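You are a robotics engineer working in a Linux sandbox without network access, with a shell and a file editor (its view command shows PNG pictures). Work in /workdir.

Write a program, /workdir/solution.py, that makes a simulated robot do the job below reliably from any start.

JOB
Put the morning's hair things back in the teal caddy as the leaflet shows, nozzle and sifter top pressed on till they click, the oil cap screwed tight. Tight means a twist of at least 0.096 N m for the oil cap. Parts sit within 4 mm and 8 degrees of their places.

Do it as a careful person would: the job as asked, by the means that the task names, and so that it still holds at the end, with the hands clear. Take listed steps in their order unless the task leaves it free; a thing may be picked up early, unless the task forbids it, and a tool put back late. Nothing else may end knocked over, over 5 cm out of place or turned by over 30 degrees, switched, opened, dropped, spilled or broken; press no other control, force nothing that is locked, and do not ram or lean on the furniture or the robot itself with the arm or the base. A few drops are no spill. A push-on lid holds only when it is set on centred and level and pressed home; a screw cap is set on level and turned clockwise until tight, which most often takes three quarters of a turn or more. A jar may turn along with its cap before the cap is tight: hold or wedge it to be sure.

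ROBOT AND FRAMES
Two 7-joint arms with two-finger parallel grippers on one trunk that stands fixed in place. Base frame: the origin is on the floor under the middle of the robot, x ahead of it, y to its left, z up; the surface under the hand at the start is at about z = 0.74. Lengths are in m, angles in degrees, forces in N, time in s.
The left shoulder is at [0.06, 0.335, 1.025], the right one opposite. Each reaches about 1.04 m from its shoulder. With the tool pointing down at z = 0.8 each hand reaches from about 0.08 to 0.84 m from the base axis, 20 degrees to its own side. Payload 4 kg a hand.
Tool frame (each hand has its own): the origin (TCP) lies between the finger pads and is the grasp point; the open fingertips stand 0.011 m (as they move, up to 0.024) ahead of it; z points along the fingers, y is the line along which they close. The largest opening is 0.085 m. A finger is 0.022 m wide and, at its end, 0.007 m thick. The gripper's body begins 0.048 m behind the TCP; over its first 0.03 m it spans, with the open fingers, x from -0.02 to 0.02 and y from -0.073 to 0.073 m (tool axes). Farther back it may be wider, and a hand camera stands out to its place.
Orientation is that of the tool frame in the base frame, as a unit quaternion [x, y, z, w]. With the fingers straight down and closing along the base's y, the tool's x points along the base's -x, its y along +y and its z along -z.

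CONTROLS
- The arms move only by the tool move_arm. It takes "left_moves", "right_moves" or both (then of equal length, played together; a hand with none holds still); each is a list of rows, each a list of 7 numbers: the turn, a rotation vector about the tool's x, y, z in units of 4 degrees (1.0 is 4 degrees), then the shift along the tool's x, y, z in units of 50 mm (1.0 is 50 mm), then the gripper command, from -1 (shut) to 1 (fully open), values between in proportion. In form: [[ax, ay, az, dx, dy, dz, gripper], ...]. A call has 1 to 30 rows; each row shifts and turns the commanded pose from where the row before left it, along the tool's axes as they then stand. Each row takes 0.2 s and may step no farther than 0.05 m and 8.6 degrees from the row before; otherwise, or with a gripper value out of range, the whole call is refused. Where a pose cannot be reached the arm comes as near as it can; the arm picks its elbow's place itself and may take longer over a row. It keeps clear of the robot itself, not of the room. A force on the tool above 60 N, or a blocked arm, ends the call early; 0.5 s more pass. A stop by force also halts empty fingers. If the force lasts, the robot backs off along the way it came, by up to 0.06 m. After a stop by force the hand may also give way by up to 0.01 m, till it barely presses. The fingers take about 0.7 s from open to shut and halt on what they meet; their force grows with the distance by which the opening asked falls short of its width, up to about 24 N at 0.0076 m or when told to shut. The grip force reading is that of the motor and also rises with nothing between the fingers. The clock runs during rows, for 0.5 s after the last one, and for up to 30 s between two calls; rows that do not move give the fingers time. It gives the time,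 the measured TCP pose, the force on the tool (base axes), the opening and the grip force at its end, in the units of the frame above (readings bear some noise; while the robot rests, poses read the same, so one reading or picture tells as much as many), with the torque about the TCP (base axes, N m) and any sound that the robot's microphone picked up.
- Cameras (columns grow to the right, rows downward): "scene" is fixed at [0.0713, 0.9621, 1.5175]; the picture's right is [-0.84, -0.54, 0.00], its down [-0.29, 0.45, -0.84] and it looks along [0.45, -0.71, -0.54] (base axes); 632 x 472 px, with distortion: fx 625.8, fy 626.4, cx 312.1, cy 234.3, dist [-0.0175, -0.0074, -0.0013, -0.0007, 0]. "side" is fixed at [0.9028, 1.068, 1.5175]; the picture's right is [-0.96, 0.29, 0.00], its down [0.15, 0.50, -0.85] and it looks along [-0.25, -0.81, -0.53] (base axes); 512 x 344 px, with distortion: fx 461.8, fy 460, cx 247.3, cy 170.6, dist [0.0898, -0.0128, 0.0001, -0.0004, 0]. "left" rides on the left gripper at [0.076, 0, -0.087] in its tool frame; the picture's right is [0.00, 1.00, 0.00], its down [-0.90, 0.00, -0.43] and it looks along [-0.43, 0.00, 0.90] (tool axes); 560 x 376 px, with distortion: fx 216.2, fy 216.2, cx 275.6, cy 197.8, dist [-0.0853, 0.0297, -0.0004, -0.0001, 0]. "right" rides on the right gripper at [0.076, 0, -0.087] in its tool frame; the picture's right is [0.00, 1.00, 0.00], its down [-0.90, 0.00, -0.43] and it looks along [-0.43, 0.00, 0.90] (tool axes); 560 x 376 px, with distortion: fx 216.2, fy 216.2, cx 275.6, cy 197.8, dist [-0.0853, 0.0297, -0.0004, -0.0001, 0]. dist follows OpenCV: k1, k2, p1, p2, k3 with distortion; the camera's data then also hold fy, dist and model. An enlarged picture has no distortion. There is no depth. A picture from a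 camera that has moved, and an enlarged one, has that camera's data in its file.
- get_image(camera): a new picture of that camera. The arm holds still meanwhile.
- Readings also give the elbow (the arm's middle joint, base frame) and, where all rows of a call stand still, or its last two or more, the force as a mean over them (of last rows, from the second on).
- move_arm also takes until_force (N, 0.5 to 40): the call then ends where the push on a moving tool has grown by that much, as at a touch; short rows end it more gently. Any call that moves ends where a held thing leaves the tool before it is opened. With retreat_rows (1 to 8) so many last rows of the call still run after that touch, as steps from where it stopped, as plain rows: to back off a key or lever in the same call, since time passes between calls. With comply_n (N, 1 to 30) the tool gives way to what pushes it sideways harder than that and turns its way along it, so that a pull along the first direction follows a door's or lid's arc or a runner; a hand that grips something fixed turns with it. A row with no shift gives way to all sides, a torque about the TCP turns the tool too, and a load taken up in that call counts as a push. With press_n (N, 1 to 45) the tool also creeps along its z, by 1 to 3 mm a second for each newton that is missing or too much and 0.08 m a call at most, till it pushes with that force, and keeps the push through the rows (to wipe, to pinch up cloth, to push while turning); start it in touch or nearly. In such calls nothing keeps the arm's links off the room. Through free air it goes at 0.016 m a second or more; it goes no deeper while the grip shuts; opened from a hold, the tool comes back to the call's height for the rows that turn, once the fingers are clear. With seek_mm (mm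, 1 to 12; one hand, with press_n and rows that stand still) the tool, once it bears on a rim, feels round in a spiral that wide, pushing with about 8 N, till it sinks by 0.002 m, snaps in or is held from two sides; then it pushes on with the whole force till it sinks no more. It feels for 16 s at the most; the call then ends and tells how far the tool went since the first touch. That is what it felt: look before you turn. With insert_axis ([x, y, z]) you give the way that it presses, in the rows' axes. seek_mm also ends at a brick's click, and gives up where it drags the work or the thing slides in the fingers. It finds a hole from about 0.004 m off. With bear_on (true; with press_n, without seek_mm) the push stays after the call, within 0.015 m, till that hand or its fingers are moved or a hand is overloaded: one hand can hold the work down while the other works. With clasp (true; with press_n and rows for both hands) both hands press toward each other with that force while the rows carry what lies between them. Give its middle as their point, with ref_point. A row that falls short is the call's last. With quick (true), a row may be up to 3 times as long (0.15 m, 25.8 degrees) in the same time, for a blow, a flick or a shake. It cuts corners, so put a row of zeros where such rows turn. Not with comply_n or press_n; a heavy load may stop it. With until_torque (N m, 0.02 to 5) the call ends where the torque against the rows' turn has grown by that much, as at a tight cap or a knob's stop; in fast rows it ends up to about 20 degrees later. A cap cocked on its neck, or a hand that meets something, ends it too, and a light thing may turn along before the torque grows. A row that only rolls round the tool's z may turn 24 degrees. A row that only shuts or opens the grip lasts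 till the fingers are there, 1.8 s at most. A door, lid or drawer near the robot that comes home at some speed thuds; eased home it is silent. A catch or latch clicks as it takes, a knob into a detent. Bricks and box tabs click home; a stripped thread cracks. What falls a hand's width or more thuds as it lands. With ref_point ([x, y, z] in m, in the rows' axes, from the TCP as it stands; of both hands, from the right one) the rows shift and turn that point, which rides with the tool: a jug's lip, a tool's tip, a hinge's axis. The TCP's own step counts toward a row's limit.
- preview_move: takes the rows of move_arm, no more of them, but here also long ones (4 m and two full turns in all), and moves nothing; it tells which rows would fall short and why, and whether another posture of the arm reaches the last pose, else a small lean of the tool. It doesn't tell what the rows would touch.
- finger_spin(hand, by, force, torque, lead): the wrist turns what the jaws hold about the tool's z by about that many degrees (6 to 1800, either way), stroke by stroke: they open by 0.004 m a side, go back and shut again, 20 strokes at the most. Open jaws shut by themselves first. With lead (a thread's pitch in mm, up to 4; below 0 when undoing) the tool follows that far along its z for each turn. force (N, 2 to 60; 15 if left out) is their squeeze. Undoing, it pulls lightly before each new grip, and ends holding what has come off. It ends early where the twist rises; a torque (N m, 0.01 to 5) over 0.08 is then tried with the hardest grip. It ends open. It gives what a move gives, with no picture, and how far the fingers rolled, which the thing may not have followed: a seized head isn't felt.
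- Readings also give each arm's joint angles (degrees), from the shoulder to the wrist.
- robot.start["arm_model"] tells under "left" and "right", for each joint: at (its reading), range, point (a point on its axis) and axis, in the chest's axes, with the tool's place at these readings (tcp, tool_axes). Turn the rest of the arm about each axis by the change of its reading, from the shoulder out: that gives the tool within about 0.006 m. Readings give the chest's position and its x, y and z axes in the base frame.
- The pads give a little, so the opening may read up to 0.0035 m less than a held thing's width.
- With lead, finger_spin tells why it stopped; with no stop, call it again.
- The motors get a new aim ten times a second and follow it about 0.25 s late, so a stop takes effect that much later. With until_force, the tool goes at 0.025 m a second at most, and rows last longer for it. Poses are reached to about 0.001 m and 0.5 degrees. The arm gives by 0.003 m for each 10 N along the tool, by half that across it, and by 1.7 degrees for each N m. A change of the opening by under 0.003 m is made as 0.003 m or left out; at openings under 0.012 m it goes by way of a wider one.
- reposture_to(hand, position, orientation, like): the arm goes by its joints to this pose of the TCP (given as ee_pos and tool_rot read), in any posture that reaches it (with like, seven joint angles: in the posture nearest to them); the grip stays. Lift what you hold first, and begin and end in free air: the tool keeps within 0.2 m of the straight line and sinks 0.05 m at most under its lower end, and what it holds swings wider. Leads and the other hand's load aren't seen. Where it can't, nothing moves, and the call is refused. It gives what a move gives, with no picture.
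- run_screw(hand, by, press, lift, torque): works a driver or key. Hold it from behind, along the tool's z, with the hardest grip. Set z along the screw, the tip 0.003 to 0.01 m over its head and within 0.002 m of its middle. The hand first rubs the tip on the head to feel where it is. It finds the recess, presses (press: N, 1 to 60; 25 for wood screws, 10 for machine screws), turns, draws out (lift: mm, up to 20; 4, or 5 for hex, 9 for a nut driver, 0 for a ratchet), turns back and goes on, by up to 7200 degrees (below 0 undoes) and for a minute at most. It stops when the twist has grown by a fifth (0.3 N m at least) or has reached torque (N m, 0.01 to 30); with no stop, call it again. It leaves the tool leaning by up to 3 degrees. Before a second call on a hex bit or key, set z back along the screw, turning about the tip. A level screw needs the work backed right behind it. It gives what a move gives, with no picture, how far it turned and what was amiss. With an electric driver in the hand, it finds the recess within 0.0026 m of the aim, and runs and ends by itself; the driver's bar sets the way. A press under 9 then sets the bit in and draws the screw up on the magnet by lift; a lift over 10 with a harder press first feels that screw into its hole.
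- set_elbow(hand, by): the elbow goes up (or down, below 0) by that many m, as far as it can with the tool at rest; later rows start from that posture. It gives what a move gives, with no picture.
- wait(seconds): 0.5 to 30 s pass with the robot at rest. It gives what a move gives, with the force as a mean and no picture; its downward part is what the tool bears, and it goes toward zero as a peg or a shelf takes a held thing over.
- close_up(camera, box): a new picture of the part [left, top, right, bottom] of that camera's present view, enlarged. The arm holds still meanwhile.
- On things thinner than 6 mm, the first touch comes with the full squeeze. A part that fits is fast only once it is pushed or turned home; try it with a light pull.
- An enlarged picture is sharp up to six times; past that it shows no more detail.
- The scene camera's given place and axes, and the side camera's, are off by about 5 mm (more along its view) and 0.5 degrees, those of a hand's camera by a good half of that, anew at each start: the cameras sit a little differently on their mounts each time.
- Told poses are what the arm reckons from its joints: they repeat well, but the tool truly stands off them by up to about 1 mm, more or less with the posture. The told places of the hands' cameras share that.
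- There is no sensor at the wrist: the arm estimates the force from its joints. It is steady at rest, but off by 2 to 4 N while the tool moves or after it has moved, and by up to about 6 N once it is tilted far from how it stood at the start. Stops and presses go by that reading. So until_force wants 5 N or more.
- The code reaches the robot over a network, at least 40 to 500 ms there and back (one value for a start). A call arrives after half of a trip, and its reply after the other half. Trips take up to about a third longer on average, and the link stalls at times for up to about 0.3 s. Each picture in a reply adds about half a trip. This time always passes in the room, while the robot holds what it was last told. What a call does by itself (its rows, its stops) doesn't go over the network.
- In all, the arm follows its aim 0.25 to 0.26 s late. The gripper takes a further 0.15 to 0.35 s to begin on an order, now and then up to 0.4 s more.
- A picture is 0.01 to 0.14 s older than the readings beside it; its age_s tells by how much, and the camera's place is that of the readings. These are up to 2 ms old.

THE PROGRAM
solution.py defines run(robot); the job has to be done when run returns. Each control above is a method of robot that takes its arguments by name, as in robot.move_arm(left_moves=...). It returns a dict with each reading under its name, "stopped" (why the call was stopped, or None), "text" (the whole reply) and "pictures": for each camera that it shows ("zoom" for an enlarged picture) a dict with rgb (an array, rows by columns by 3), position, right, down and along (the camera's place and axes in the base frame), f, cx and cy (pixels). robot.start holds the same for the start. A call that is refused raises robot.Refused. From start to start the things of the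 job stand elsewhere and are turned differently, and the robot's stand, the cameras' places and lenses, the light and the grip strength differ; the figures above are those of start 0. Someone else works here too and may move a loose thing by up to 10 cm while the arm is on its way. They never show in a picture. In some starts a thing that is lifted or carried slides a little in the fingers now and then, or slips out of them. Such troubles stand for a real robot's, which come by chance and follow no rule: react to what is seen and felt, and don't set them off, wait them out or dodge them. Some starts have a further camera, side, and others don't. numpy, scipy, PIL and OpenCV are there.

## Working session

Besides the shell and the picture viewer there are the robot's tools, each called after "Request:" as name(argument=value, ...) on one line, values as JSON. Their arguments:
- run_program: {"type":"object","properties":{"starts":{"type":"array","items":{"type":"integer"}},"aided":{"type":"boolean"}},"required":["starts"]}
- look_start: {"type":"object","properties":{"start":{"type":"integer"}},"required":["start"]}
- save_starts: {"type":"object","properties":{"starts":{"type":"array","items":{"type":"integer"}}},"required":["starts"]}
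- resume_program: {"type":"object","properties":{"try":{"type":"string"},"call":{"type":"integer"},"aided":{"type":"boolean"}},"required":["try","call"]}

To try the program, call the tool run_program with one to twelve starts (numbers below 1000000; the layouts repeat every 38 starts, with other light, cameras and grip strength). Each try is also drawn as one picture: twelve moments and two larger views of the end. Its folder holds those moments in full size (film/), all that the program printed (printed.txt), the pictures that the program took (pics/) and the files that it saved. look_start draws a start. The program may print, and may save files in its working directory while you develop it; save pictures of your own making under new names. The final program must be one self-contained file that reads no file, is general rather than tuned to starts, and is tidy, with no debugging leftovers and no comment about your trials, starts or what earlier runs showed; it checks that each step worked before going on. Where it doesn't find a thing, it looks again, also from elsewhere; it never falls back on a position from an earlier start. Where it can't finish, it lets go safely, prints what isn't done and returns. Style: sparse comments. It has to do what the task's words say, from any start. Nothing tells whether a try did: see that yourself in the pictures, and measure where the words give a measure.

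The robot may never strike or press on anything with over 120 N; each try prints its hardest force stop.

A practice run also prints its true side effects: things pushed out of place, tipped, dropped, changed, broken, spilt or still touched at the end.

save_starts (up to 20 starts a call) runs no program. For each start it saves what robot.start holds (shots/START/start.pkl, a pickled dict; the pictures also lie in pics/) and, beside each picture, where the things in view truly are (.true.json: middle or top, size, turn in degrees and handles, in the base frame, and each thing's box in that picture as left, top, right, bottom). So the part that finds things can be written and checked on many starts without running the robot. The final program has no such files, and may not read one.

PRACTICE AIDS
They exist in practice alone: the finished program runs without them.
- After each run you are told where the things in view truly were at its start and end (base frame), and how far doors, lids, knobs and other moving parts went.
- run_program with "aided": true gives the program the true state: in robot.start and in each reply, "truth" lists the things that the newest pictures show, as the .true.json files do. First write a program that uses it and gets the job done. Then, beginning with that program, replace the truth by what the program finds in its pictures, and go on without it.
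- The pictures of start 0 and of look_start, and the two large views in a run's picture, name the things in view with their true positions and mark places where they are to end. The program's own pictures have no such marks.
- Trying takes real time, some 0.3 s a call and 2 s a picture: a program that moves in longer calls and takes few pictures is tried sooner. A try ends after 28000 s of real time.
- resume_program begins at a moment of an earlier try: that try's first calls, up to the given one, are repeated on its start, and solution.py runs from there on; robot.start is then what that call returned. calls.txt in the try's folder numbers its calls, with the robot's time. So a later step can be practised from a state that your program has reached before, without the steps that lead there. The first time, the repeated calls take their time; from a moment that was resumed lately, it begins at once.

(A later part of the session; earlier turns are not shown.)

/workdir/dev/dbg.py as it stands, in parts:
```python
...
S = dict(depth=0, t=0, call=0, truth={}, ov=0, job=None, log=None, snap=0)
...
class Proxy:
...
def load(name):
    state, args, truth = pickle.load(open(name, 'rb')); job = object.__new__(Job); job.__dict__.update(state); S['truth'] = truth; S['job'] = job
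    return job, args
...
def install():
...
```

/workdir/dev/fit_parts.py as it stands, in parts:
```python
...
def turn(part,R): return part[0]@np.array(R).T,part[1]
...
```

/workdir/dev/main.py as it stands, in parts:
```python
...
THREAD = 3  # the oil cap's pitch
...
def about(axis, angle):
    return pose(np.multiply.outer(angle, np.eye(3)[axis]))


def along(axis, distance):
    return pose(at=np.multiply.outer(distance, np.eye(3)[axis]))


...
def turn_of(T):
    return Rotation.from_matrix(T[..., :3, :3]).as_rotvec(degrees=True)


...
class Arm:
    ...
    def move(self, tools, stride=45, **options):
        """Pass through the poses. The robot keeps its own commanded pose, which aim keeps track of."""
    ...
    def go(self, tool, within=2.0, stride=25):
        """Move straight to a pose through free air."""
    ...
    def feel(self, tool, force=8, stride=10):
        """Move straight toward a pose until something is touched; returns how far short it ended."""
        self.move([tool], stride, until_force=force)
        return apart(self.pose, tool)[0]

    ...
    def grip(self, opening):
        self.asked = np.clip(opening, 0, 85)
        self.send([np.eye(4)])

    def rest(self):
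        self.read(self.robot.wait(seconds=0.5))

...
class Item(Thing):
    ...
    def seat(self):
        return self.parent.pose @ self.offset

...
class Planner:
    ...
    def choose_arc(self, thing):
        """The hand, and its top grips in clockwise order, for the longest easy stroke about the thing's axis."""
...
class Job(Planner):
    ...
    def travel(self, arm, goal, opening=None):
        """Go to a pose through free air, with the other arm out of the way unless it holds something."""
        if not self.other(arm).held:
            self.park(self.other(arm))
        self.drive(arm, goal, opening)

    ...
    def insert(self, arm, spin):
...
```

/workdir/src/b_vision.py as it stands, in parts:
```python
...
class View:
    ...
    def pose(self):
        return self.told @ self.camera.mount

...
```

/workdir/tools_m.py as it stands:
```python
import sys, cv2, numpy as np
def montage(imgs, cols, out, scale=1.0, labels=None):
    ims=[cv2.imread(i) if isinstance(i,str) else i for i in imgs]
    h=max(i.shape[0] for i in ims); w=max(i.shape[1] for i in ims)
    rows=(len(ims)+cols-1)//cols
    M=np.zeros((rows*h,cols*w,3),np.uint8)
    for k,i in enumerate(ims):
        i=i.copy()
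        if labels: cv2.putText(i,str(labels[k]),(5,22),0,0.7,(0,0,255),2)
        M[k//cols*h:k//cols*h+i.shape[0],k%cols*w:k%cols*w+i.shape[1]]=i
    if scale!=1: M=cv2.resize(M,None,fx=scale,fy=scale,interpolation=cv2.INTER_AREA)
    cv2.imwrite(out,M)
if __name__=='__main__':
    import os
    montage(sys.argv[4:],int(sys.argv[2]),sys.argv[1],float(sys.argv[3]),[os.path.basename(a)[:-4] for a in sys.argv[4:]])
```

```bash
cd /workdir && cat > dev/lg.sh <<'EOF'
#!/bin/sh
# usage: lg.sh TRY from_call to_call [all]
f=$(ls -d /workdir/runs/$1*)/log.txt
sed -E 's/ (left|right) joints allow a turn[^]]*\]//; s/; the commanded pose is now the measured one//; s/snap\///; s/ cpu [0-9.]+//; s/ age 0//; s/ +/ /g; s/\[ /[/g; s/move_arm //' $f | awk -v a=$2 -v b=$3 '{c=substr($2,2)+0; if ($2 !~ /^c[0-9]+$/ || (c>=a && c<=b)) print}' | if [ -z "$4" ]; then grep -vE ' (= )?(take|advance|close_on|release|measure_held|measure_seat|look_from|sweep|notice|drive|pick|inspect|read_label) |> (close_up|get_image)'; else cat; fi | cut -c1-230
EOF
chmod +x dev/lg.sh; dev/lg.sh 012 69 175 | grep -v '^ *File\|^ *[~^]' | head -150
```

```text
 110.9 c69 > left_moves=10 -> [465.7 54.5 916.5] o=12.5 F=[0.1 0.2 0.6] Tz=0.17 q=[32 31 -2 89 1 60 -19] 
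 110.9 c70 fit caddy moved [-0.7 -0.5 0.8] [0. -0. 0.] match [0.88] ov/032_caddy.jpg
 110.9 c70 fit oil bottle moved [-0.1 -0.4 0.1] [0.5 -0.3 -0.5] match [0.73] ov/033_oil_bottle.jpg
 110.9 c70 fit nozzle moved [1.3 -0.7 -1. ] [-0.1 -0.4 0. ] match [0.98] ov/034_nozzle.jpg
 112.2 c71 > left_moves=1 -> [466.2 55.5 906.1] o=12.5 F=[1.2 -0.3 0.6] Tz=0.01 q=[32 32 -2 90 1 58 -18] 
 112.2 c72 fit caddy moved [0. 0. 0.3] [0. -0. 0.] match [0.91] ov/035_caddy.jpg
 112.2 c72 fit oil bottle moved [0.1 0. -0. ] [0.1 -0. -0.1] match [0.74] ov/036_oil_bottle.jpg
 112.2 c72 fit nozzle moved [0.1 0. 0.1] [0.1 -0.2 0. ] match [0.97] ov/037_nozzle.jpg
 113.3 c73 > left_moves=1 -> [466.4 54.8 902. ] o=12.5 F=[1.1 0. 1.4] Tz=0.06 q=[32 33 -2 90 1 58 -18] 
 114.1 c74 > left_moves=1 -> [466.3 54.8 902.1] o=12.5 F=[1.1 0. 1.4] Tz=0.07 q=[32 33 -2 90 1 58 -18] 
 115.5 c75 > left_moves=3 until_force=7 -> [466.2 54.4 895.3] o=12.5 F=[0.7 -0.4 -0.4] Tz=0.06 q=[33 33 -2 90 1 57 -19] STOP stopped in row 3 (left hand): the force on the tool changed by as much as was asked; the commanded pose n
 128.4 c76 > left_moves=10 press_n=28 seek_mm=3 insert_axis=[0.01, 0.0, 1.0] -> [467.1 54.2 890.2] o=12.5 F=[0.9 0.1 1.2] Tz=0.07 q=[32 33 -2 91 1 56 -19] STOP stopped in row 10 (left hand): it sank and bears again, or is held fro
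 129.7 c77 > left_moves=1 -> [467.2 54.2 890.2] o=28.9 F=[1.1 -0.3 1. ] Tz=0.07 q=[32 33 -2 91 1 56 -19] 
 130.9 c78 > left_moves=3 -> [467.2 54.3 932.1] o=28.9 F=[0.5 0.2 -0.8] Tz=0.08 q=[32 30 -2 87 1 62 -19] 
 130.9 c78 check_seated left nozzle 022_check_seated.pkl
 130.9 c79 fit nozzle moved [0.3 0.2 0.9] [-0. 0.1 0. ] match [0.98] ov/038_nozzle.jpg
 130.9 c79 = check_seated None [nozzle at [467. 53.8 868.8] err [0. -1.2 -0.2] yaw_err 0.0 tilt 0.0/0]
 130.9 c79 = put None [nozzle at [467. 53.8 868.8] err [0. -1.2 -0.2] yaw_err 0.0 tilt 0.0/0]
 130.9 c79 put oil cap 
 130.9 c79 choose_pick oil cap [555.4 281.3 740. ] 023_choose_pick.pkl
 130.9 c79 = choose_pick (1.44,left,Grips,[0. 0. 43.4])
 133.9 c80 > left_moves=8 -> [492.4 265. 861.9] o=84.8 F=[0.9 0.7 0.6] Tz=0.06 q=[13 30 7 104 -5 46 -19] 
 133.9 c83 choose_pick oil cap [556.9 279.8 740. ] 025_choose_pick.pkl
 133.9 c83 = choose_pick (1.45,left,Grips,[0. 0. 43.4])
 136.7 c84 > left_moves=2 -> [557. 279.7 831.9] o=69.9 F=[0.5 0.9 0.4] Tz=-0.01 q=[10 39 7 93 -5 48 -16] 
 136.7 c85 measure oil cap (View,View) 026_measure.pkl
 136.7 c85 fit oil cap moved [0.4 0.6 -0.4] [0.2 0. 0. ] match [0.73, 0.87] ov/039_oil_cap.jpg
 136.7 c85 = measure None [oil cap at [555.8 280.4 761.6] err [0.8 -0.6 -0.4] yaw_err 0.0 tilt 0.2/0]
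 138.4 c86 > left_moves=1 -> [556.1 279.5 824. ] o=44.7 F=[0.2 -0.9 1.7] Tz=-0.01 q=[10 40 6 94 -5 47 -16] 
 139.2 c87 > left_moves=1 -> [555.4 279.7 819.7] o=44.7 F=[-0.7 -0.6 0.8] Tz=0.03 q=[10 40 6 94 -6 46 -16] 
 141.3 c88 > left_moves=4 until_force=8 -> [555.4 279.9 783. ] o=44.7 F=[0.2 -0.1 0.9] Tz=0.13 q=[10 44 6 95 -6 42 -16] 
 143.1 c89 > left_moves=1 -> [555.4 279.9 783.3] o=29.6 F=[0.3 -0.1 1. ] Tz=0.13 q=[10 44 6 95 -6 42 -16] 
 144.3 c90 > left_moves=3 -> [556.3 279.8 808.3] o=29.6 F=[0.8 -0.4 -0.2] Tz=-0.07 q=[10 41 6 94 -6 45 -16] 
 144.3 c90 choose_seat left oil cap 027_choose_seat.pkl
 144.3 c90 = choose_seat 240
 144.3 c90 insert left 240 
 148.2 c91 > left_moves=16 -> [466.6 54.3 948.2] o=28.3 F=[1.7 0.5 1.1] Tz=0.05 q=[32 30 -3 86 2 65 -19] 
 148.2 c92 fit caddy moved [-0.1 0. 0. ] [0. -0. 0.] match [0.84] ov/040_caddy.jpg
 148.2 c92 fit oil bottle moved [-0.2 -0.5 -0. ] [0.1 -0.2 0.2] match [0.85] ov/041_oil_bottle.jpg
 148.2 c92 fit oil cap moved [1.4 -0.3 3.8] [0.4 -0.5 -0. ] match [1.0] ov/042_oil_cap.jpg
 149.5 c93 > left_moves=1 -> [466.1 55.1 931.4] o=28.3 F=[0.2 0. 1.2] Tz=-0.01 q=[31 31 -3 87 1 63 -19] 
 149.5 c94 fit caddy moved [0. -0. -0.1] [0. -0. -0.] match [0.86] ov/043_caddy.jpg
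 149.5 c94 fit oil bottle moved [0. -0.1 -0. ] [-0. 0.1 0.1] match [0.81] ov/044_oil_bottle.jpg
 149.5 c94 fit oil cap moved [0. 0. -0.] [0.1 0. -0. ] match [0.95] ov/045_oil_cap.jpg
 150.8 c95 > left_moves=1 -> [466. 55.3 927.3] o=28.3 F=[0.5 0.7 1.4] Tz=0.04 q=[31 31 -3 87 1 62 -19] 
 151.6 c96 > left_moves=1 -> [466.2 55.2 927.7] o=28.3 F=[0.5 0.8 1.4] Tz=0.04 q=[31 31 -3 87 1 62 -19] 
 152.4 c97 > left_moves=1 -> [467.2 53.6 926.4] o=28.3 F=[0.7 0.6 0.7] Tz=0.02 q=[32 31 -3 87 2 62 -20] 
 154.6 c98 > left_moves=7 until_force=7 -> [466.9 54.6 889.2] o=28.3 F=[0.8 1.1 6.2] Tz=0.06 q=[32 34 -3 90 2 56 -20] 
 156.1 c99 > left_moves=1 -> [466.9 54.6 889.3] o=44.7 F=[1.6 0.5 1.5] Tz=0.05 q=[32 34 -3 90 2 56 -20] 
 157.3 c100 > left_moves=3 -> [466.6 55. 935.9] o=44.7 F=[1.1 0.3 0.4] Tz=0.06 q=[32 31 -3 86 2 64 -20] 
 157.3 c100 check_seated left oil cap 032_check_seated.pkl
 157.3 c101 fit oil cap moved [-2.1 0.1 0.8] [0.3 -0.4 -0.6] match [0.93] ov/046_oil_cap.jpg
 157.3 c101 = check_seated None [oil cap at [467.6 53.5 871.2] err [1.6 -1.5 -1.8] yaw_err 0.0 tilt 0.0/0]
 157.3 c101 screw oil cap 
 157.3 c101 choose_arc oil cap 033_choose_arc.pkl
 157.3 c101 = choose_arc (left,(13, 4, 4))
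 160.3 c102 > left_moves=9 -> [468.8 52.8 940.8] o=60.8 F=[0.8 -0.3 0.4] Tz=0.01 q=[41 31 11 86 -6 65 -72] 
 160.3 c103 fit caddy moved [0.4 0.1 -0.2] [-0. 0. -0.1] match [0.83] ov/047_caddy.jpg
 160.3 c103 fit oil bottle moved [1.4 1. -0. ] [-0.3 0.6 0.4] match [0.93] ov/048_oil_bottle.jpg
 163.2 c104 > left_moves=5 until_force=8 -> [465.7 56. 892. ] o=44.7 F=[0.7 0.4 1.5] Tz=-0.05 q=[41 33 11 91 -7 57 -72] 
 164.9 c105 > left_moves=1 -> [466. 55.9 892.3] o=28.9 F=[1.3 1.3 1.5] Tz=-0.08 q=[41 33 11 91 -7 56 -72] 
 166.2 c106 > left_moves=1 -> [466. 55.9 892.2] o=28.9 F=[1.3 1.2 1.5] Tz=-0.08 q=[41 33 11 91 -7 56 -72] 
 171.7 c107 > left_moves=25 until_torque=0.2 -> [466.2 55.2 890.8] o=28.9 F=[-0.2 -1.5 6.6] Tz=0.02 q=[12 38 -36 91 25 59 81] 
 172.8 c108 > wait seconds=0.5 
 174.4 c109 > left_moves=1 -> [466. 55.5 890.8] o=45.2 F=[0.6 0.2 1.3] Tz=-0.03 q=[11 38 -36 91 25 59 81] 
 180.0 c110 > left_moves=25 -> [466.7 56. 889.8] o=45.2 F=[0.2 -0.1 1.7] Tz=0.01 q=[41 33 11 91 -7 56 -72] 
 180.7 c111 > left_moves=1 -> [466.4 56.2 890.1] o=45.2 F=[1.1 0.1 0.4] Tz=0.05 q=[41 33 11 91 -7 56 -72] 
 181.9 c112 > left_moves=1 -> [466.2 56.2 890.1] o=28.9 F=[2. -0.1 0.7] Tz=0.11 q=[41 33 11 92 -7 56 -72] 
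 183.2 c113 > left_moves=1 -> [466.4 56.2 890.1] o=28.9 F=[1.4 -0.2 0.7] Tz=0.10 q=[41 33 11 92 -7 56 -72] 
 188.9 c114 > left_moves=25 until_torque=0.2 -> [466. 55. 889.2] o=28.9 F=[-0.3 -1.3 6.2] Tz=0.01 q=[12 38 -36 91 25 59 81] 
 190.0 c115 > wait seconds=0.5 
 191.6 c116 > left_moves=1 -> [466. 55.2 889.2] o=45.2 F=[0.8 0. 1. ] Tz=-0.04 q=[12 38 -36 91 25 59 81] 
 197.1 c117 > left_moves=24 -> [466.6 56.1 888. ] o=45.2 F=[1.5 0.4 1.1] Tz=0.01 q=[41 34 11 92 -7 56 -72] 
 197.9 c118 > left_moves=1 -> [465.5 55.9 888.7] o=45.2 F=[1.6 0.6 0. ] Tz=0.04 q=[41 33 11 92 -7 56 -72] 
 199.3 c119 > left_moves=1 -> [465.9 55.8 888.2] o=28.9 F=[1.4 -0.9 0.8] Tz=0.03 q=[41 33 11 92 -7 56 -72] 
 200.5 c120 > left_moves=1 -> [465.9 55.9 888. ] o=28.9 F=[1. -0.6 0.8] Tz=0.04 q=[41 33 11 92 -7 55 -72] 
 206.5 c121 > left_moves=25 until_torque=0.2 -> [467.1 55.4 887.2] o=28.9 F=[-0.3 -0.5 4.7] Tz=0.08 q=[12 39 -36 90 26 59 80] 
 207.6 c122 > wait seconds=0.5 
 208.8 c123 > left_moves=1 -> [465.8 56.3 885.8] o=45.2 F=[0. -0.2 1.1] Tz=0.05 q=[12 39 -36 91 26 59 80] 
 214.3 c124 > left_moves=25 -> [465.5 56.4 886.4] o=45.2 F=[0.8 -0.6 0.3] Tz=0.01 q=[41 34 11 92 -7 56 -72] 
 215.1 c125 > left_moves=1 -> [465.8 56.5 886.3] o=45.2 F=[0.5 -1.4 1. ] Tz=0.01 q=[41 34 11 92 -7 56 -72] 
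 215.9 c126 > left_moves=1 -> [465.3 55.2 887.6] o=45.2 F=[0.7 -0.9 0.7] Tz=-0.04 q=[41 34 11 92 -7 56 -72] 
 217.1 c127 > left_moves=1 -> [465.5 55.1 887.7] o=28.9 F=[1.2 -1.2 1.1] Tz=-0.05 q=[41 34 11 92 -7 56 -72] 
 218.3 c128 > left_moves=1 -> [465.6 55.7 887.8] o=28.9 F=[0.9 -2.3 0.9] Tz=-0.08 q=[41 33 11 92 -8 56 -72] 
 226.2 c129 > left_moves=25 until_torque=0.2 -> [466.6 55.2 887. ] o=28.9 F=[1.1 -1.4 2.3] Tz=0.02 q=[18 36 -25 91 17 57 44] STOP stopped in row 21 (left hand): the torque grew by the amount asked|stopped in row 21 (left hand): th
 227.2 c130 > wait seconds=0.5 
 228.4 c131 > left_moves=1 -> [466.7 55.2 887. ] o=45.2 F=[1. -0.8 0.9] Tz=0.03 q=[18 36 -25 91 17 57 44] 
 232.8 c132 > left_moves=19 -> [466.5 55.5 886. ] o=45.2 F=[1. 0.7 1.6] Tz=-0.06 q=[41 34 11 92 -8 55 -72] 
 234.7 c133 > left_moves=1 -> [466.7 55.5 886.1] o=29.6 F=[1.1 0.7 1.9] Tz=-0.06 q=[41 34 11 92 -8 56 -72] 
 236.0 c134 > left_moves=1 -> [466.7 55.5 886. ] o=29.6 F=[1.1 0.7 1.7] Tz=-0.06 q=[41 34 11 92 -8 56 -72] 
 238.5 c135 > left_moves=25 until_torque=0.2 -> [466.6 55.7 886.1] o=29.6 F=[1.6 -0.9 0.3] Tz=-0.05 q=[35 33 2 92 -2 55 -43] STOP stopped in row 6 (left hand): the torque grew by the amount asked|stopped in row 6 (left hand): the 
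 239.5 c136 > wait seconds=0.5 
 240.7 c137 > left_moves=1 -> [466.6 55.5 886. ] o=44.7 F=[1.3 -1. 0.3] Tz=-0.04 q=[35 33 2 92 -2 55 -43] 
 242.3 c138 > left_moves=5 -> [466.4 55.3 886.5] o=44.7 F=[0.8 -0.9 0.8] Tz=-0.02 q=[41 34 11 92 -8 55 -72] 
 244.6 c139 > left_moves=1 -> [466.5 55.5 886.4] o=29.6 F=[0.3 -1. 0.7] Tz=-0.01 q=[41 34 11 92 -8 55 -72] 
 245.8 c140 > left_moves=1 -> [466.5 55.4 886.4] o=29.6 F=[0.1 -0.9 0.5] Tz=-0.01 q=[41 34 11 92 -8 55 -72] 
 247.4 c141 > left_moves=25 until_torque=0.2 -> [465.9 54.7 886.4] o=29.1 F=[1.6 -1.5 1. ] Tz=-0.12 q=[38 33 6 92 -4 55 -56] STOP stopped in row 5 (left hand): the torque grew by the amount asked|stopped in row 5 (left hand): the 
 248.4 c142 > wait seconds=0.5 
 249.8 c143 > left_moves=1 -> [466. 54.7 886.3] o=44.7 F=[1. -0.7 0.9] Tz=-0.05 q=[38 33 6 92 -4 55 -57] 
 251.0 c144 > left_moves=3 -> [466.9 55.8 885.9] o=44.7 F=[0.2 0. 0. ] Tz=-0.03 q=[41 34 11 92 -8 55 -72] 
 252.4 c145 > left_moves=1 -> [466.8 55.8 886.4] o=28.9 F=[1.2 -0.3 0.3] Tz=0.00 q=[41 34 11 92 -8 55 -72] 
 253.8 c146 > left_moves=1 -> [466.9 55.8 886.4] o=28.9 F=[1.1 -0.3 0.3] Tz=0.00 q=[41 34 11 92 -8 55 -72] 
 255.1 c147 > left_moves=25 until_torque=0.2 -> [467.2 55.4 886.4] o=29.1 F=[-0.1 -0.1 -0.1] Tz=-0.07 q=[40 34 9 92 -6 55 -66] STOP stopped in row 4 (left hand): the torque grew by the amount asked|stopped in row 4 (left hand): th
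 256.1 c148 > wait seconds=0.5 
 257.5 c149 > left_moves=1 -> [467.3 55.4 886.4] o=45.5 F=[0.2 -0.2 0.3] Tz=0.00 q=[40 34 10 92 -6 55 -66] 
 258.3 c150 > left_moves=1 -> [465.9 56. 886. ] o=45.5 F=[1.1 0.4 -0.1] Tz=-0.08 q=[41 33 11 92 -7 55 -72] 
 260.0 c151 > left_moves=1 -> [465.9 55.7 886.3] o=28.9 F=[1. -0.2 0.2] Tz=-0.05 q=[41 33 11 92 -8 55 -72] 
 261.3 c152 > left_moves=1 -> [466.5 56. 886.4] o=28.9 F=[1.5 -1. 0.2] Tz=-0.03 q=[41 34 11 92 -8 56 -72] 
 262.5 c153 > left_moves=25 until_torque=0.2 -> [467. 55.8 886.1] o=29.1 F=[1.1 -0.8 0.7] Tz=-0.10 q=[40 34 9 92 -6 55 -66] STOP stopped in row 4 (left hand): the torque grew by the amount asked|stopped in row 4 (left hand): the t
 263.6 c154 > wait seconds=0.5 
 264.7 c155 > left_moves=1 -> [467. 55.8 886.2] o=45.5 F=[0.3 -0.6 0.8] Tz=-0.06 q=[40 34 9 92 -6 55 -66] 
 265.5 c156 > left_moves=1 -> [466.1 55.7 886.9] o=45.5 F=[-0.4 0.2 1.3] Tz=0.00 q=[41 34 11 92 -8 56 -72] 
 267.4 c157 > left_moves=1 -> [466.4 55.3 886.6] o=28.9 F=[-0.2 -0.7 1.5] Tz=0.01 q=[41 34 11 92 -8 56 -72] 
 268.6 c158 > left_moves=1 -> [466.4 55.3 886.6] o=28.9 F=[-0.4 -0.6 1.4] Tz=0.02 q=[41 34 11 92 -8 56 -72] 
 269.9 c159 > left_moves=25 until_torque=0.2 -> [467.1 55.2 886.5] o=29.1 F=[0.2 1. 1.5] Tz=0.04 q=[40 34 9 91 -6 56 -65] STOP stopped in row 4 (left hand): the torque grew by the amount asked|stopped in row 4 (left hand): the tor
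 271.0 c160 > wait seconds=0.5 
 272.3 c161 > left_moves=1 -> [467.1 55.2 886.6] o=45.5 F=[-0.2 0.9 1.2] Tz=0.05 q=[40 34 9 91 -6 56 -65] 
 273.1 c162 > left_moves=1 -> [466.8 55.8 886.6] o=45.5 F=[0. 0.5 1.3] Tz=0.03 q=[41 34 11 92 -7 56 -72] 
 274.5 c163 > left_moves=1 -> [466.7 55.5 886.6] o=28.9 F=[0.3 0.2 0.9] Tz=0.02 q=[41 34 11 92 -7 56 -72] 
 275.8 c164 > left_moves=1 -> [466.7 55.5 886.5] o=28.9 F=[0.2 0.3 0.8] Tz=0.01 q=[41 34 11 92 -7 56 -72] 
 276.9 c165 > left_moves=25 until_torque=0.2 -> [466.4 55. 886.5] o=29.1 F=[1.9 -0.2 1.4] Tz=-0.05 q=[40 34 10 92 -6 55 -67] STOP stopped in row 4 (left hand): the torque grew by the amount asked|stopped in row 4 (left hand): the 
 278.0 c166 > wait seconds=0.5 
 279.2 c167 > left_moves=1 -> [466.6 55. 886.4] o=45.5 F=[1.4 0.2 1.3] Tz=0.07 q=[40 34 10 92 -6 55 -67] 
 279.9 c168 > left_moves=1 -> [466.2 56.5 886.5] o=45.5 F=[1.1 0.1 0.5] Tz=-0.06 q=[41 33 11 92 -8 55 -72] 
 281.3 c169 > left_moves=1 -> [466.8 55.7 886.6] o=28.9 F=[1.4 0. 1.3] Tz=-0.06 q=[41 34 11 92 -8 55 -72] 
 282.6 c170 > left_moves=1 -> [466.7 55.5 886.5] o=28.9 F=[0.4 -1.7 1. ] Tz=-0.08 q=[41 34 11 92 -7 55 -72] 
 283.9 c171 > left_moves=25 until_torque=0.2 -> [467.7 55.9 886.3] o=29.1 F=[1.1 -1. 0.8] Tz=-0.08 q=[40 34 9 92 -6 55 -66] STOP stopped in row 4 (left hand): the torque grew by the amount asked|stopped in row 4 (left hand): the t
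 285.0 c172 > wait seconds=0.5 
 286.3 c173 > left_moves=1 -> [467.6 55.7 886.3] o=45.5 F=[0.4 -0.5 0.6] Tz=-0.01 q=[40 34 9 92 -6 55 -66] 
 287.1 c174 > left_moves=1 -> [466.2 55.2 886. ] o=45.5 F=[1. 0.2 0.5] Tz=0.06 q=[41 34 11 91 -7 56 -72] 
 288.8 c175 > left_moves=1 -> [466.4 55.1 886.1] o=28.9 F=[1.3 -0.6 0.7] Tz=0.05 q=[41 34 11 91 -7 56 -72] 
 try: M.run(Proxy(robot))
 Job(robot).do()
 try: r = f(self, *a, **k)
 self.put(thing)
 try: r = f(self, *a, **k)
 self.advance(thing)
 try: r = f(self, *a, **k)
 self.pick(thing)
 try: r = f(self, *a, **k)
 arm, grips, grip = self.inspect(thing)
 try: r = f(self, *a, **k)
 raise Trouble(f'neither hand can get at the {thing.name}')
main.Trouble: neither hand can get at the oil cap
```

```bash
cd /workdir && dev/lg.sh 012 176 260 | grep 'until_torque\|raised\|fit\|crack' | cut -c1-150; grep -c crack runs/012*/log.txt; grep -o 'heard.*' runs/012*/log.txt | head; sed -n 76p runs/012*/calls.txt | cut -c1-300; grep ' c76 ' runs/012*/log.txt | head -1 | cut -c200-
```

```text
 297.2 c177 > left_moves=25 until_torque=0.2 -> [466. 55.3 884.5] o=28.9 F=[2.1 -1.7 3.4] Tz=0.03 q=[12 39 -36 91 26 58 80] 
 311.5 c183 > left_moves=25 until_torque=0.2 -> [465.5 55.9 885. ] o=29.6 F=[0.5 -0.1 0.7] Tz=-0.01 q=[29 34 -8 91 6 55 -10] STOP stopped in row 12 (l
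 321.5 c189 > left_moves=25 until_torque=0.2 -> [465.3 55.4 886.6] o=29.1 F=[1.4 -0.3 1.8] Tz=-0.06 q=[35 33 1 92 -2 55 -42] STOP stopped in row 8 (le
 329.2 c195 > left_moves=25 until_torque=0.2 -> [466.6 54.4 885.9] o=29.1 F=[-0.1 0.7 1. ] Tz=-0.07 q=[40 34 9 91 -6 55 -67] STOP stopped in row 4 (le
 336.2 c201 > left_moves=25 until_torque=0.2 -> [466.8 55. 886.4] o=29.1 F=[1.2 -0.8 0.2] Tz=-0.11 q=[40 34 10 92 -6 55 -67] STOP stopped in row 4 (le
 347.9 c207 > left_moves=25 until_torque=0.2 -> [466.6 55.2 884.4] o=28.9 F=[1.3 -2.6 1.3] Tz=0.05 q=[12 39 -36 91 26 59 80] 
 359.9 c213 > left_moves=25 until_torque=0.2 -> [466.8 56. 885.5] o=29.1 F=[0.9 0. 1.1] Tz=-0.05 q=[40 33 10 92 -7 55 -69] STOP stopped in row 3 (left
 371.3 c219 > left_moves=25 until_torque=0.2 -> [466.7 55.1 884.2] o=28.9 F=[1.3 -2. 2.5] Tz=0.05 q=[12 39 -36 91 26 58 80] 
 379.1 c222 raised Trouble the oil cap did not get tight
 387.9 c230 fit oil cap moved [-0.8 -1.4 -5.6] [0.1 0.1 -0. ] match [0.42, 0.99] ov/049_oil_cap.jpg
 397.0 c237 fit caddy moved [-0.4 -0. 0.4] [-0. -0. 0.1] match [0.84] ov/050_caddy.jpg
 397.0 c237 fit oil bottle moved [-0.8 1.1 -0. ] [-0.7 -0.5 -0.8] match [0.5] ov/051_oil_bottle.jpg
 397.0 c237 fit oil cap moved [1.3 -1.1 -0. ] [0.2 -0.2 0. ] match [0.93] ov/052_oil_cap.jpg
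 398.3 c239 fit caddy moved [-0.2 -0.4 0. ] [-0. -0. -0.] match [0.85] ov/053_caddy.jpg
 398.3 c239 fit oil bottle moved [1.6 0.4 0. ] [-0.2 1.2 -1. ] match [0.48] ov/054_oil_bottle.jpg
 398.3 c239 fit oil cap moved [0. -0.1 0. ] [0.2 0. 0. ] match [0.96] ov/055_oil_cap.jpg
 416.0 c245 fit oil cap moved [-0.1 -0.6 -1.5] [-0.2 -0.1 -0.1] match [0.3] ov/056_oil_cap.jpg
 416.0 c245 raised Trouble the oil cap does not sit in its place
 416.0 c245 raised Trouble the oil cap does not sit in its place
 416.0 c245 raised Trouble the oil cap does not sit in its place
 428.9 c256 raised Trouble neither hand can get at the oil cap
 428.9 c256 raised Trouble neither hand can get at the oil cap
 428.9 c256 raised Trouble neither hand can get at the oil cap
 432.0 c258 raised Trouble neither hand can get at the oil cap
 432.0 c258 raised Trouble neither hand can get at the oil cap
 432.0 c258 raised Trouble neither hand can get at the oil cap
 432.0 c258 raised Trouble neither hand can get at the oil cap
 432.0 c258 raised Trouble neither hand can get at the oil cap
0
heard: snap|stopped in row 10 (left hand): it sank and bears again, or is held from two sides; the commanded pose is now the measured one
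76 128.4 s move_arm
ow 10 (left hand): it sank and bears again, or is held from two sides; the commanded pose is now the measured one left joints allow a turn about the tool's z of: [240.0, -210.0]|the left tool went since the first touch: [0.0001, 0.0001, -0.0045]|heard: snap|stopped in row 10 (left hand): it sank and bears again, or is held from two sides; the commanded pose is now the measured one
```

```bash
cd /workdir/runs/012_start31/ov && python ../../../tools_m.py /workdir/tmp/m.png 3 0.9 027* 034* 042* 046* 048* $(ls | tail -1)
```

```text
(no output)
```

View /workdir/tmp/m.png

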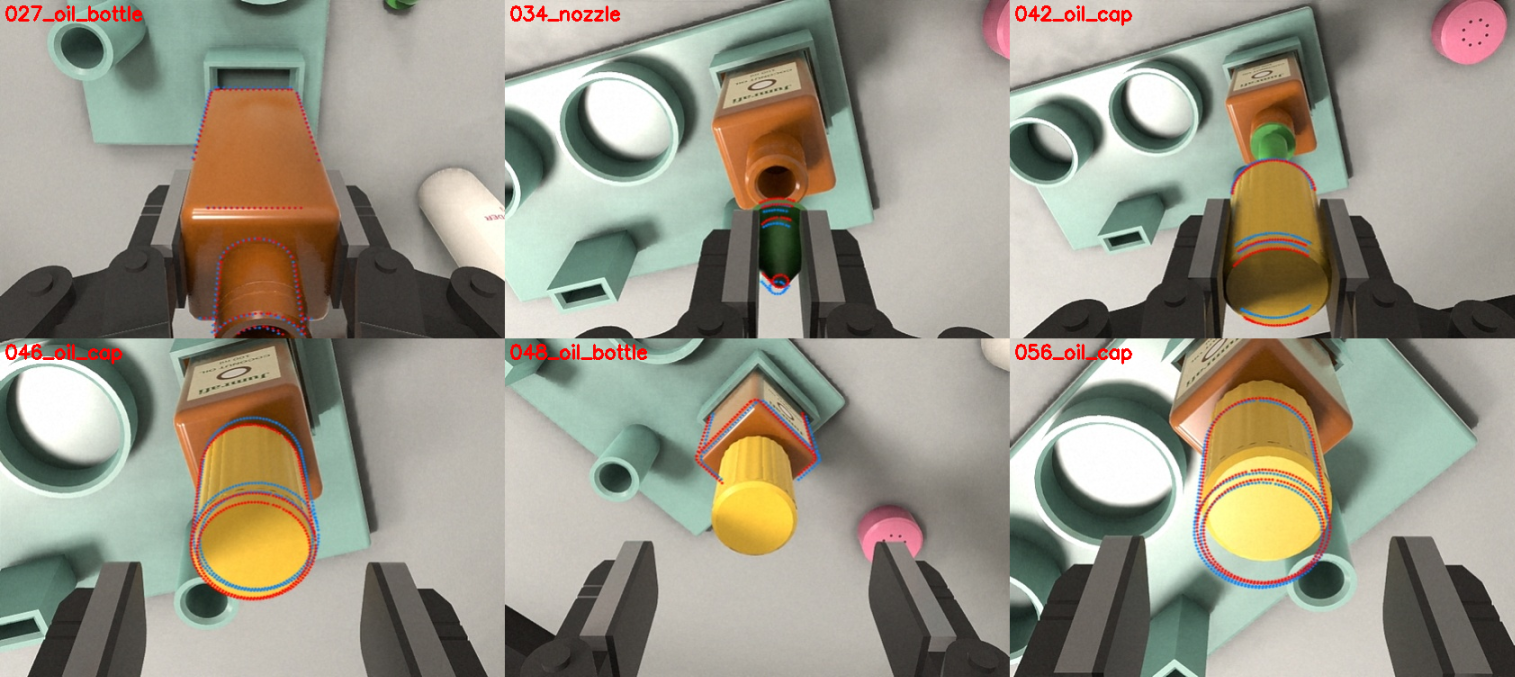

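```bash
cd /workdir && cat >> dev/dbg.py <<'EOF'
def resume(robot, name):
    for d in ('ov', 'snap'): os.makedirs(d, exist_ok=True)
    S.update(depth=0, t=0, call=0, truth={}, ov=0, snap=0, log=open('log.txt', 'w'))
    install(); job, args = load(name); job.robot = Proxy(robot)
    job.views = getattr(job, 'views', [])
    for arm in job.arms: arm.robot = job.robot
    return job, args
EOF
cat > solution.py <<'EOF'
import sys
sys.path.insert(0, '/workdir/dev')
from dbg import *
def run(robot):
    job, (cap,) = resume(robot, '/workdir/runs/012_start31/snap/033_choose_arc.pkl')
    arm, arc = job.choose_arc(cap)
    job.travel(arm, cap.seat @ arc[0] @ along(Z, -cap.top.back), 45)
    T = arm.aim
    def stroke(angle, per, th):
        n = int(abs(angle) / per); s = arm.pose; t0 = arm.torque[Z]
        arm.move([arm.aim @ about(Z, angle * k / n) for k in range(1, n + 1)], **({'until_torque': th} if th else {}))
        return ('S' if arm.stopped else '-') + '%.0f' % turn_of(inv(s) @ arm.pose)[Z]
    for per in (8, 2):
        for th in (0.04, 0.06, 0.08, 0.1, 0.13):
            o = []
            for k in range(2):
                o += [stroke(32, per, th) for _ in range(3)] + ['|']
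                arm.move([T])
            print('air', per, th, *o)
    level = pose(at=cap.seat[:3, 3]) @ about(Z, np.degrees(np.arctan2(cap.seat[Y, X], cap.seat[X, X])))
    arm.feel(level @ arc[0]); spins = -15 * np.arange(len(arc))
    for k in range(4):
        sunk = 1.5 * k
        arm.go(along(Z, -sunk) @ level @ arc[0], 1.2); arm.grip(0); sq = arm.squeeze; arm.grip(arm.opening - 4)
        s = arm.pose
        arm.move(along(Z, -sunk + spins * THREAD / 360) @ level @ arc, until_torque=0.13)
        print('stroke', sq, arm.squeeze, bool(arm.stopped), turn_of(inv(s) @ arm.pose)[Z])
        arm.grip(45); arm.move(along(Z, -sunk - 1.5) @ level @ arc[::-1])
    for d in (0, 4, 3, 2):
        arm.grip(0); 
        if d: arm.grip(arm.opening - d)
        o = []
        for th in (0.1, 0.15, 0.2, 0.3, 0.4):
            o.append((th, stroke(12, 2, th)))
        for k in range(2):
            stroke(6, 2, None); o.append(arm.torque[Z])
        print('tight', d, arm.squeeze, *o)
        arm.grip(45); print(arm.torque[Z]); arm.move([along(Z, -5) @ level @ arc[0]])
EOF
```

```text
(no output)
```

Request:
resume_program(try="012_start31", call=101)

```text
start 31: the program ran to its end; ended at 498 s after 148 calls; force stops 0; side effects: none; picture: runs/013_start31/film.png
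truly, at the start (base frame, m): hair care caddy middle [0.437, 0.137, 0.774], turned 89.0 degrees; coconut oil bottle middle [0.61, 0.206, 0.794], turned -78.0 degrees; powder shaker middle [0.604, -0.028, 0.798], turned 153.0 degrees; hair band jar middle [0.667, 0.068, 0.769], turned 64.0 degrees; small hairbrush middle [0.587, -0.184, 0.752], turned -80.0 degrees; wide-tooth comb middle [0.528, 0.43, 0.759], turned -100.0 degrees; dripper nozzle middle [0.547, 0.109, 0.754], turned -153.0 degrees; oil cap middle [0.555, 0.281, 0.762], turned -165.0 degrees; sifter top middle [0.462, -0.082, 0.75], turned 62.0 degrees; wooden rest middle [0.523, 0.408, 0.748], turned -100.0 degrees
truly, at the end (base frame, m): hair care caddy middle [0.437, 0.137, 0.774], turned 89.0 degrees; coconut oil bottle middle [0.466, 0.055, 0.808], turned -93.0 degrees; powder shaker middle [0.604, -0.028, 0.798], turned 153.0 degrees; hair band jar middle [0.667, 0.068, 0.769], turned 64.0 degrees; small hairbrush middle [0.587, -0.184, 0.752], turned -80.0 degrees; wide-tooth comb middle [0.528, 0.43, 0.759], turned -100.0 degrees; dripper nozzle middle [0.466, 0.055, 0.869], turned -171.0 degrees; oil cap middle [0.466, 0.055, 0.868], turned 15.0 degrees; sifter top middle [0.462, -0.082, 0.75], turned 62.0 degrees; wooden rest middle [0.523, 0.408, 0.748], turned -100.0 degrees; caddy leaflet middle [0.869, 0.028, 0.873], turned -88.0 degrees
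air 8 0.04 S2 S5 S10 | S23 -32 S28 |
air 8 0.06 -32 S8 -32 | -32 S4 S32 |
air 8 0.08 -32 -32 -32 | S17 -32 -32 |
air 8 0.1 -32 S10 -32 | -32 -32 -32 |
air 8 0.13 -32 -32 -32 | -32 -32 -32 |
air 2 0.04 -32 S14 -32 | S25 S32 -32 |
air 2 0.06 -32 -32 -32 | -32 -32 S23 |
air 2 0.08 S5 -32 -32 | S5 -32 -32 |
air 2 0.1 -32 S23 -32 | S10 -32 S13 |
air 2 0.13 -32 -32 -32 | -32 -32 -32 |
stroke 36.7 12.3 False -179.5313877882471
stroke 36.5 12.7 True 27.47356658728866
stroke 36.4 12.4 True 16.13328064113482
stroke 37.2 13.0 True 16.611290223248687
tight 0 37.1 (0.1, '-12') (0.15, '-12') (0.2, 'S11') (0.3, '-12') (0.4, '-12') -0.03 0.06
0.04
tight 4 13.1 (0.1, '-12') (0.15, '-12') (0.2, '-12') (0.3, '-12') (0.4, '-12') 0.01 0.03
0.0
tight 3 9.8 (0.1, '-12') (0.15, '-12') (0.2, '-12') (0.3, '-12') (0.4, '-12') -0.03 -0.02
-0.03
tight 2 5.7 (0.1, 'S12') (0.15, '-12') (0.2, '-12') (0.3, '-12') (0.4, '-12') -0.04 -0.05
-0.11
```

```bash
cd /workdir && cat > solution.py <<'EOF'
import sys
sys.path.insert(0, '/workdir/dev')
from dbg import *
def run(robot):
    job, (cap,) = resume(robot, '/workdir/runs/012_start31/snap/033_choose_arc.pkl')
    arm = job.arms[0]; arm.rest(); arm.aim = arm.pose; arm.asked = 45
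    T = arm.aim
    def stroke(angle, per, th):
        n = int(abs(angle) / per); s = arm.pose
        arm.move([arm.aim @ about(Z, angle * k / n) for k in range(1, n + 1)], **({'until_torque': th} if th else {}))
        return ('S' if arm.stopped else '-') + '%.0f' % turn_of(inv(s) @ arm.pose)[Z]
    for d in (0, 0, 6.5, 5.5, 5, 4):
        arm.grip(0)
        if d: arm.grip(arm.opening - d)
        o = [arm.opening.round(1) if 0 else round(arm.opening, 1), arm.squeeze, arm.torque[Z]]
        for th in (0.15, 0.2, 0.25, 0.3, 0.4):
            o.append((th, stroke(24, 4, th)))
        for k in range(3):
            stroke(8, 4, None); o.append(arm.torque[Z])
        arm.grip(45); o.append(arm.torque[Z]); print('tight', d, *o); arm.move([T])
EOF
```

```text
(no output)
```

Request:
resume_program(try="012_start31", call=132)

```text
start 31: the program ran to its end; ended at 331 s after 71 calls; force stops 0; side effects: none; picture: runs/014_start31/film.png
truly, at the start (base frame, m): hair care caddy middle [0.437, 0.137, 0.774], turned 89.0 degrees; coconut oil bottle middle [0.61, 0.206, 0.794], turned -78.0 degrees; powder shaker middle [0.604, -0.028, 0.798], turned 153.0 degrees; hair band jar middle [0.667, 0.068, 0.769], turned 64.0 degrees; small hairbrush middle [0.587, -0.184, 0.752], turned -80.0 degrees; wide-tooth comb middle [0.528, 0.43, 0.759], turned -100.0 degrees; dripper nozzle middle [0.547, 0.109, 0.754], turned -153.0 degrees; oil cap middle [0.555, 0.281, 0.762], turned -165.0 degrees; sifter top middle [0.462, -0.082, 0.75], turned 62.0 degrees; wooden rest middle [0.523, 0.408, 0.748], turned -100.0 degrees
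truly, at the end (base frame, m): hair care caddy middle [0.437, 0.137, 0.774], turned 89.0 degrees; coconut oil bottle middle [0.465, 0.055, 0.808], turned -92.0 degrees; powder shaker middle [0.604, -0.028, 0.798], turned 153.0 degrees; hair band jar middle [0.667, 0.068, 0.769], turned 64.0 degrees; small hairbrush middle [0.587, -0.184, 0.752], turned -80.0 degrees; wide-tooth comb middle [0.528, 0.43, 0.759], turned -100.0 degrees; oil cap middle [0.465, 0.055, 0.867], turned 178.0 degrees; sifter top middle [0.462, -0.082, 0.75], turned 62.0 degrees; wooden rest middle [0.523, 0.408, 0.748], turned -100.0 degrees; caddy leaflet middle [0.869, 0.028, 0.873], turned -88.0 degrees
tight 0 29.6 36.2 -0.07 (0.15, 'S10') (0.2, '-24') (0.25, 'S14') (0.3, 'S12') (0.4, 'S1') 0.53 0.37 0.36 0.09
tight 0 28.9 36.8 -0.01 (0.15, 'S1') (0.2, 'S3') (0.25, 'S3') (0.3, 'S3') (0.4, 'S4') 0.33 0.2 0.64 0.04
tight 6.5 28.9 22.7 -0.06 (0.15, 'S1') (0.2, 'S4') (0.25, 'S3') (0.3, '-23') (0.4, '-24') 0.31 0.23 0.25 -0.05
tight 5.5 28.9 19.0 0.02 (0.15, 'S2') (0.2, 'S5') (0.25, 'S3') (0.3, 'S5') (0.4, '-23') 0.24 0.22 0.17 -0.08
tight 5 28.9 19.3 -0.01 (0.15, 'S1') (0.2, 'S3') (0.25, 'S3') (0.3, '-24') (0.4, '-24') 0.37 0.31 0.17 -0.03
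tight 4 28.9 11.7 0.06 (0.15, 'S3') (0.2, 'S6') (0.25, '-24') (0.3, '-24') (0.4, '-24') -0.04 0.14 0.21 0.06
```

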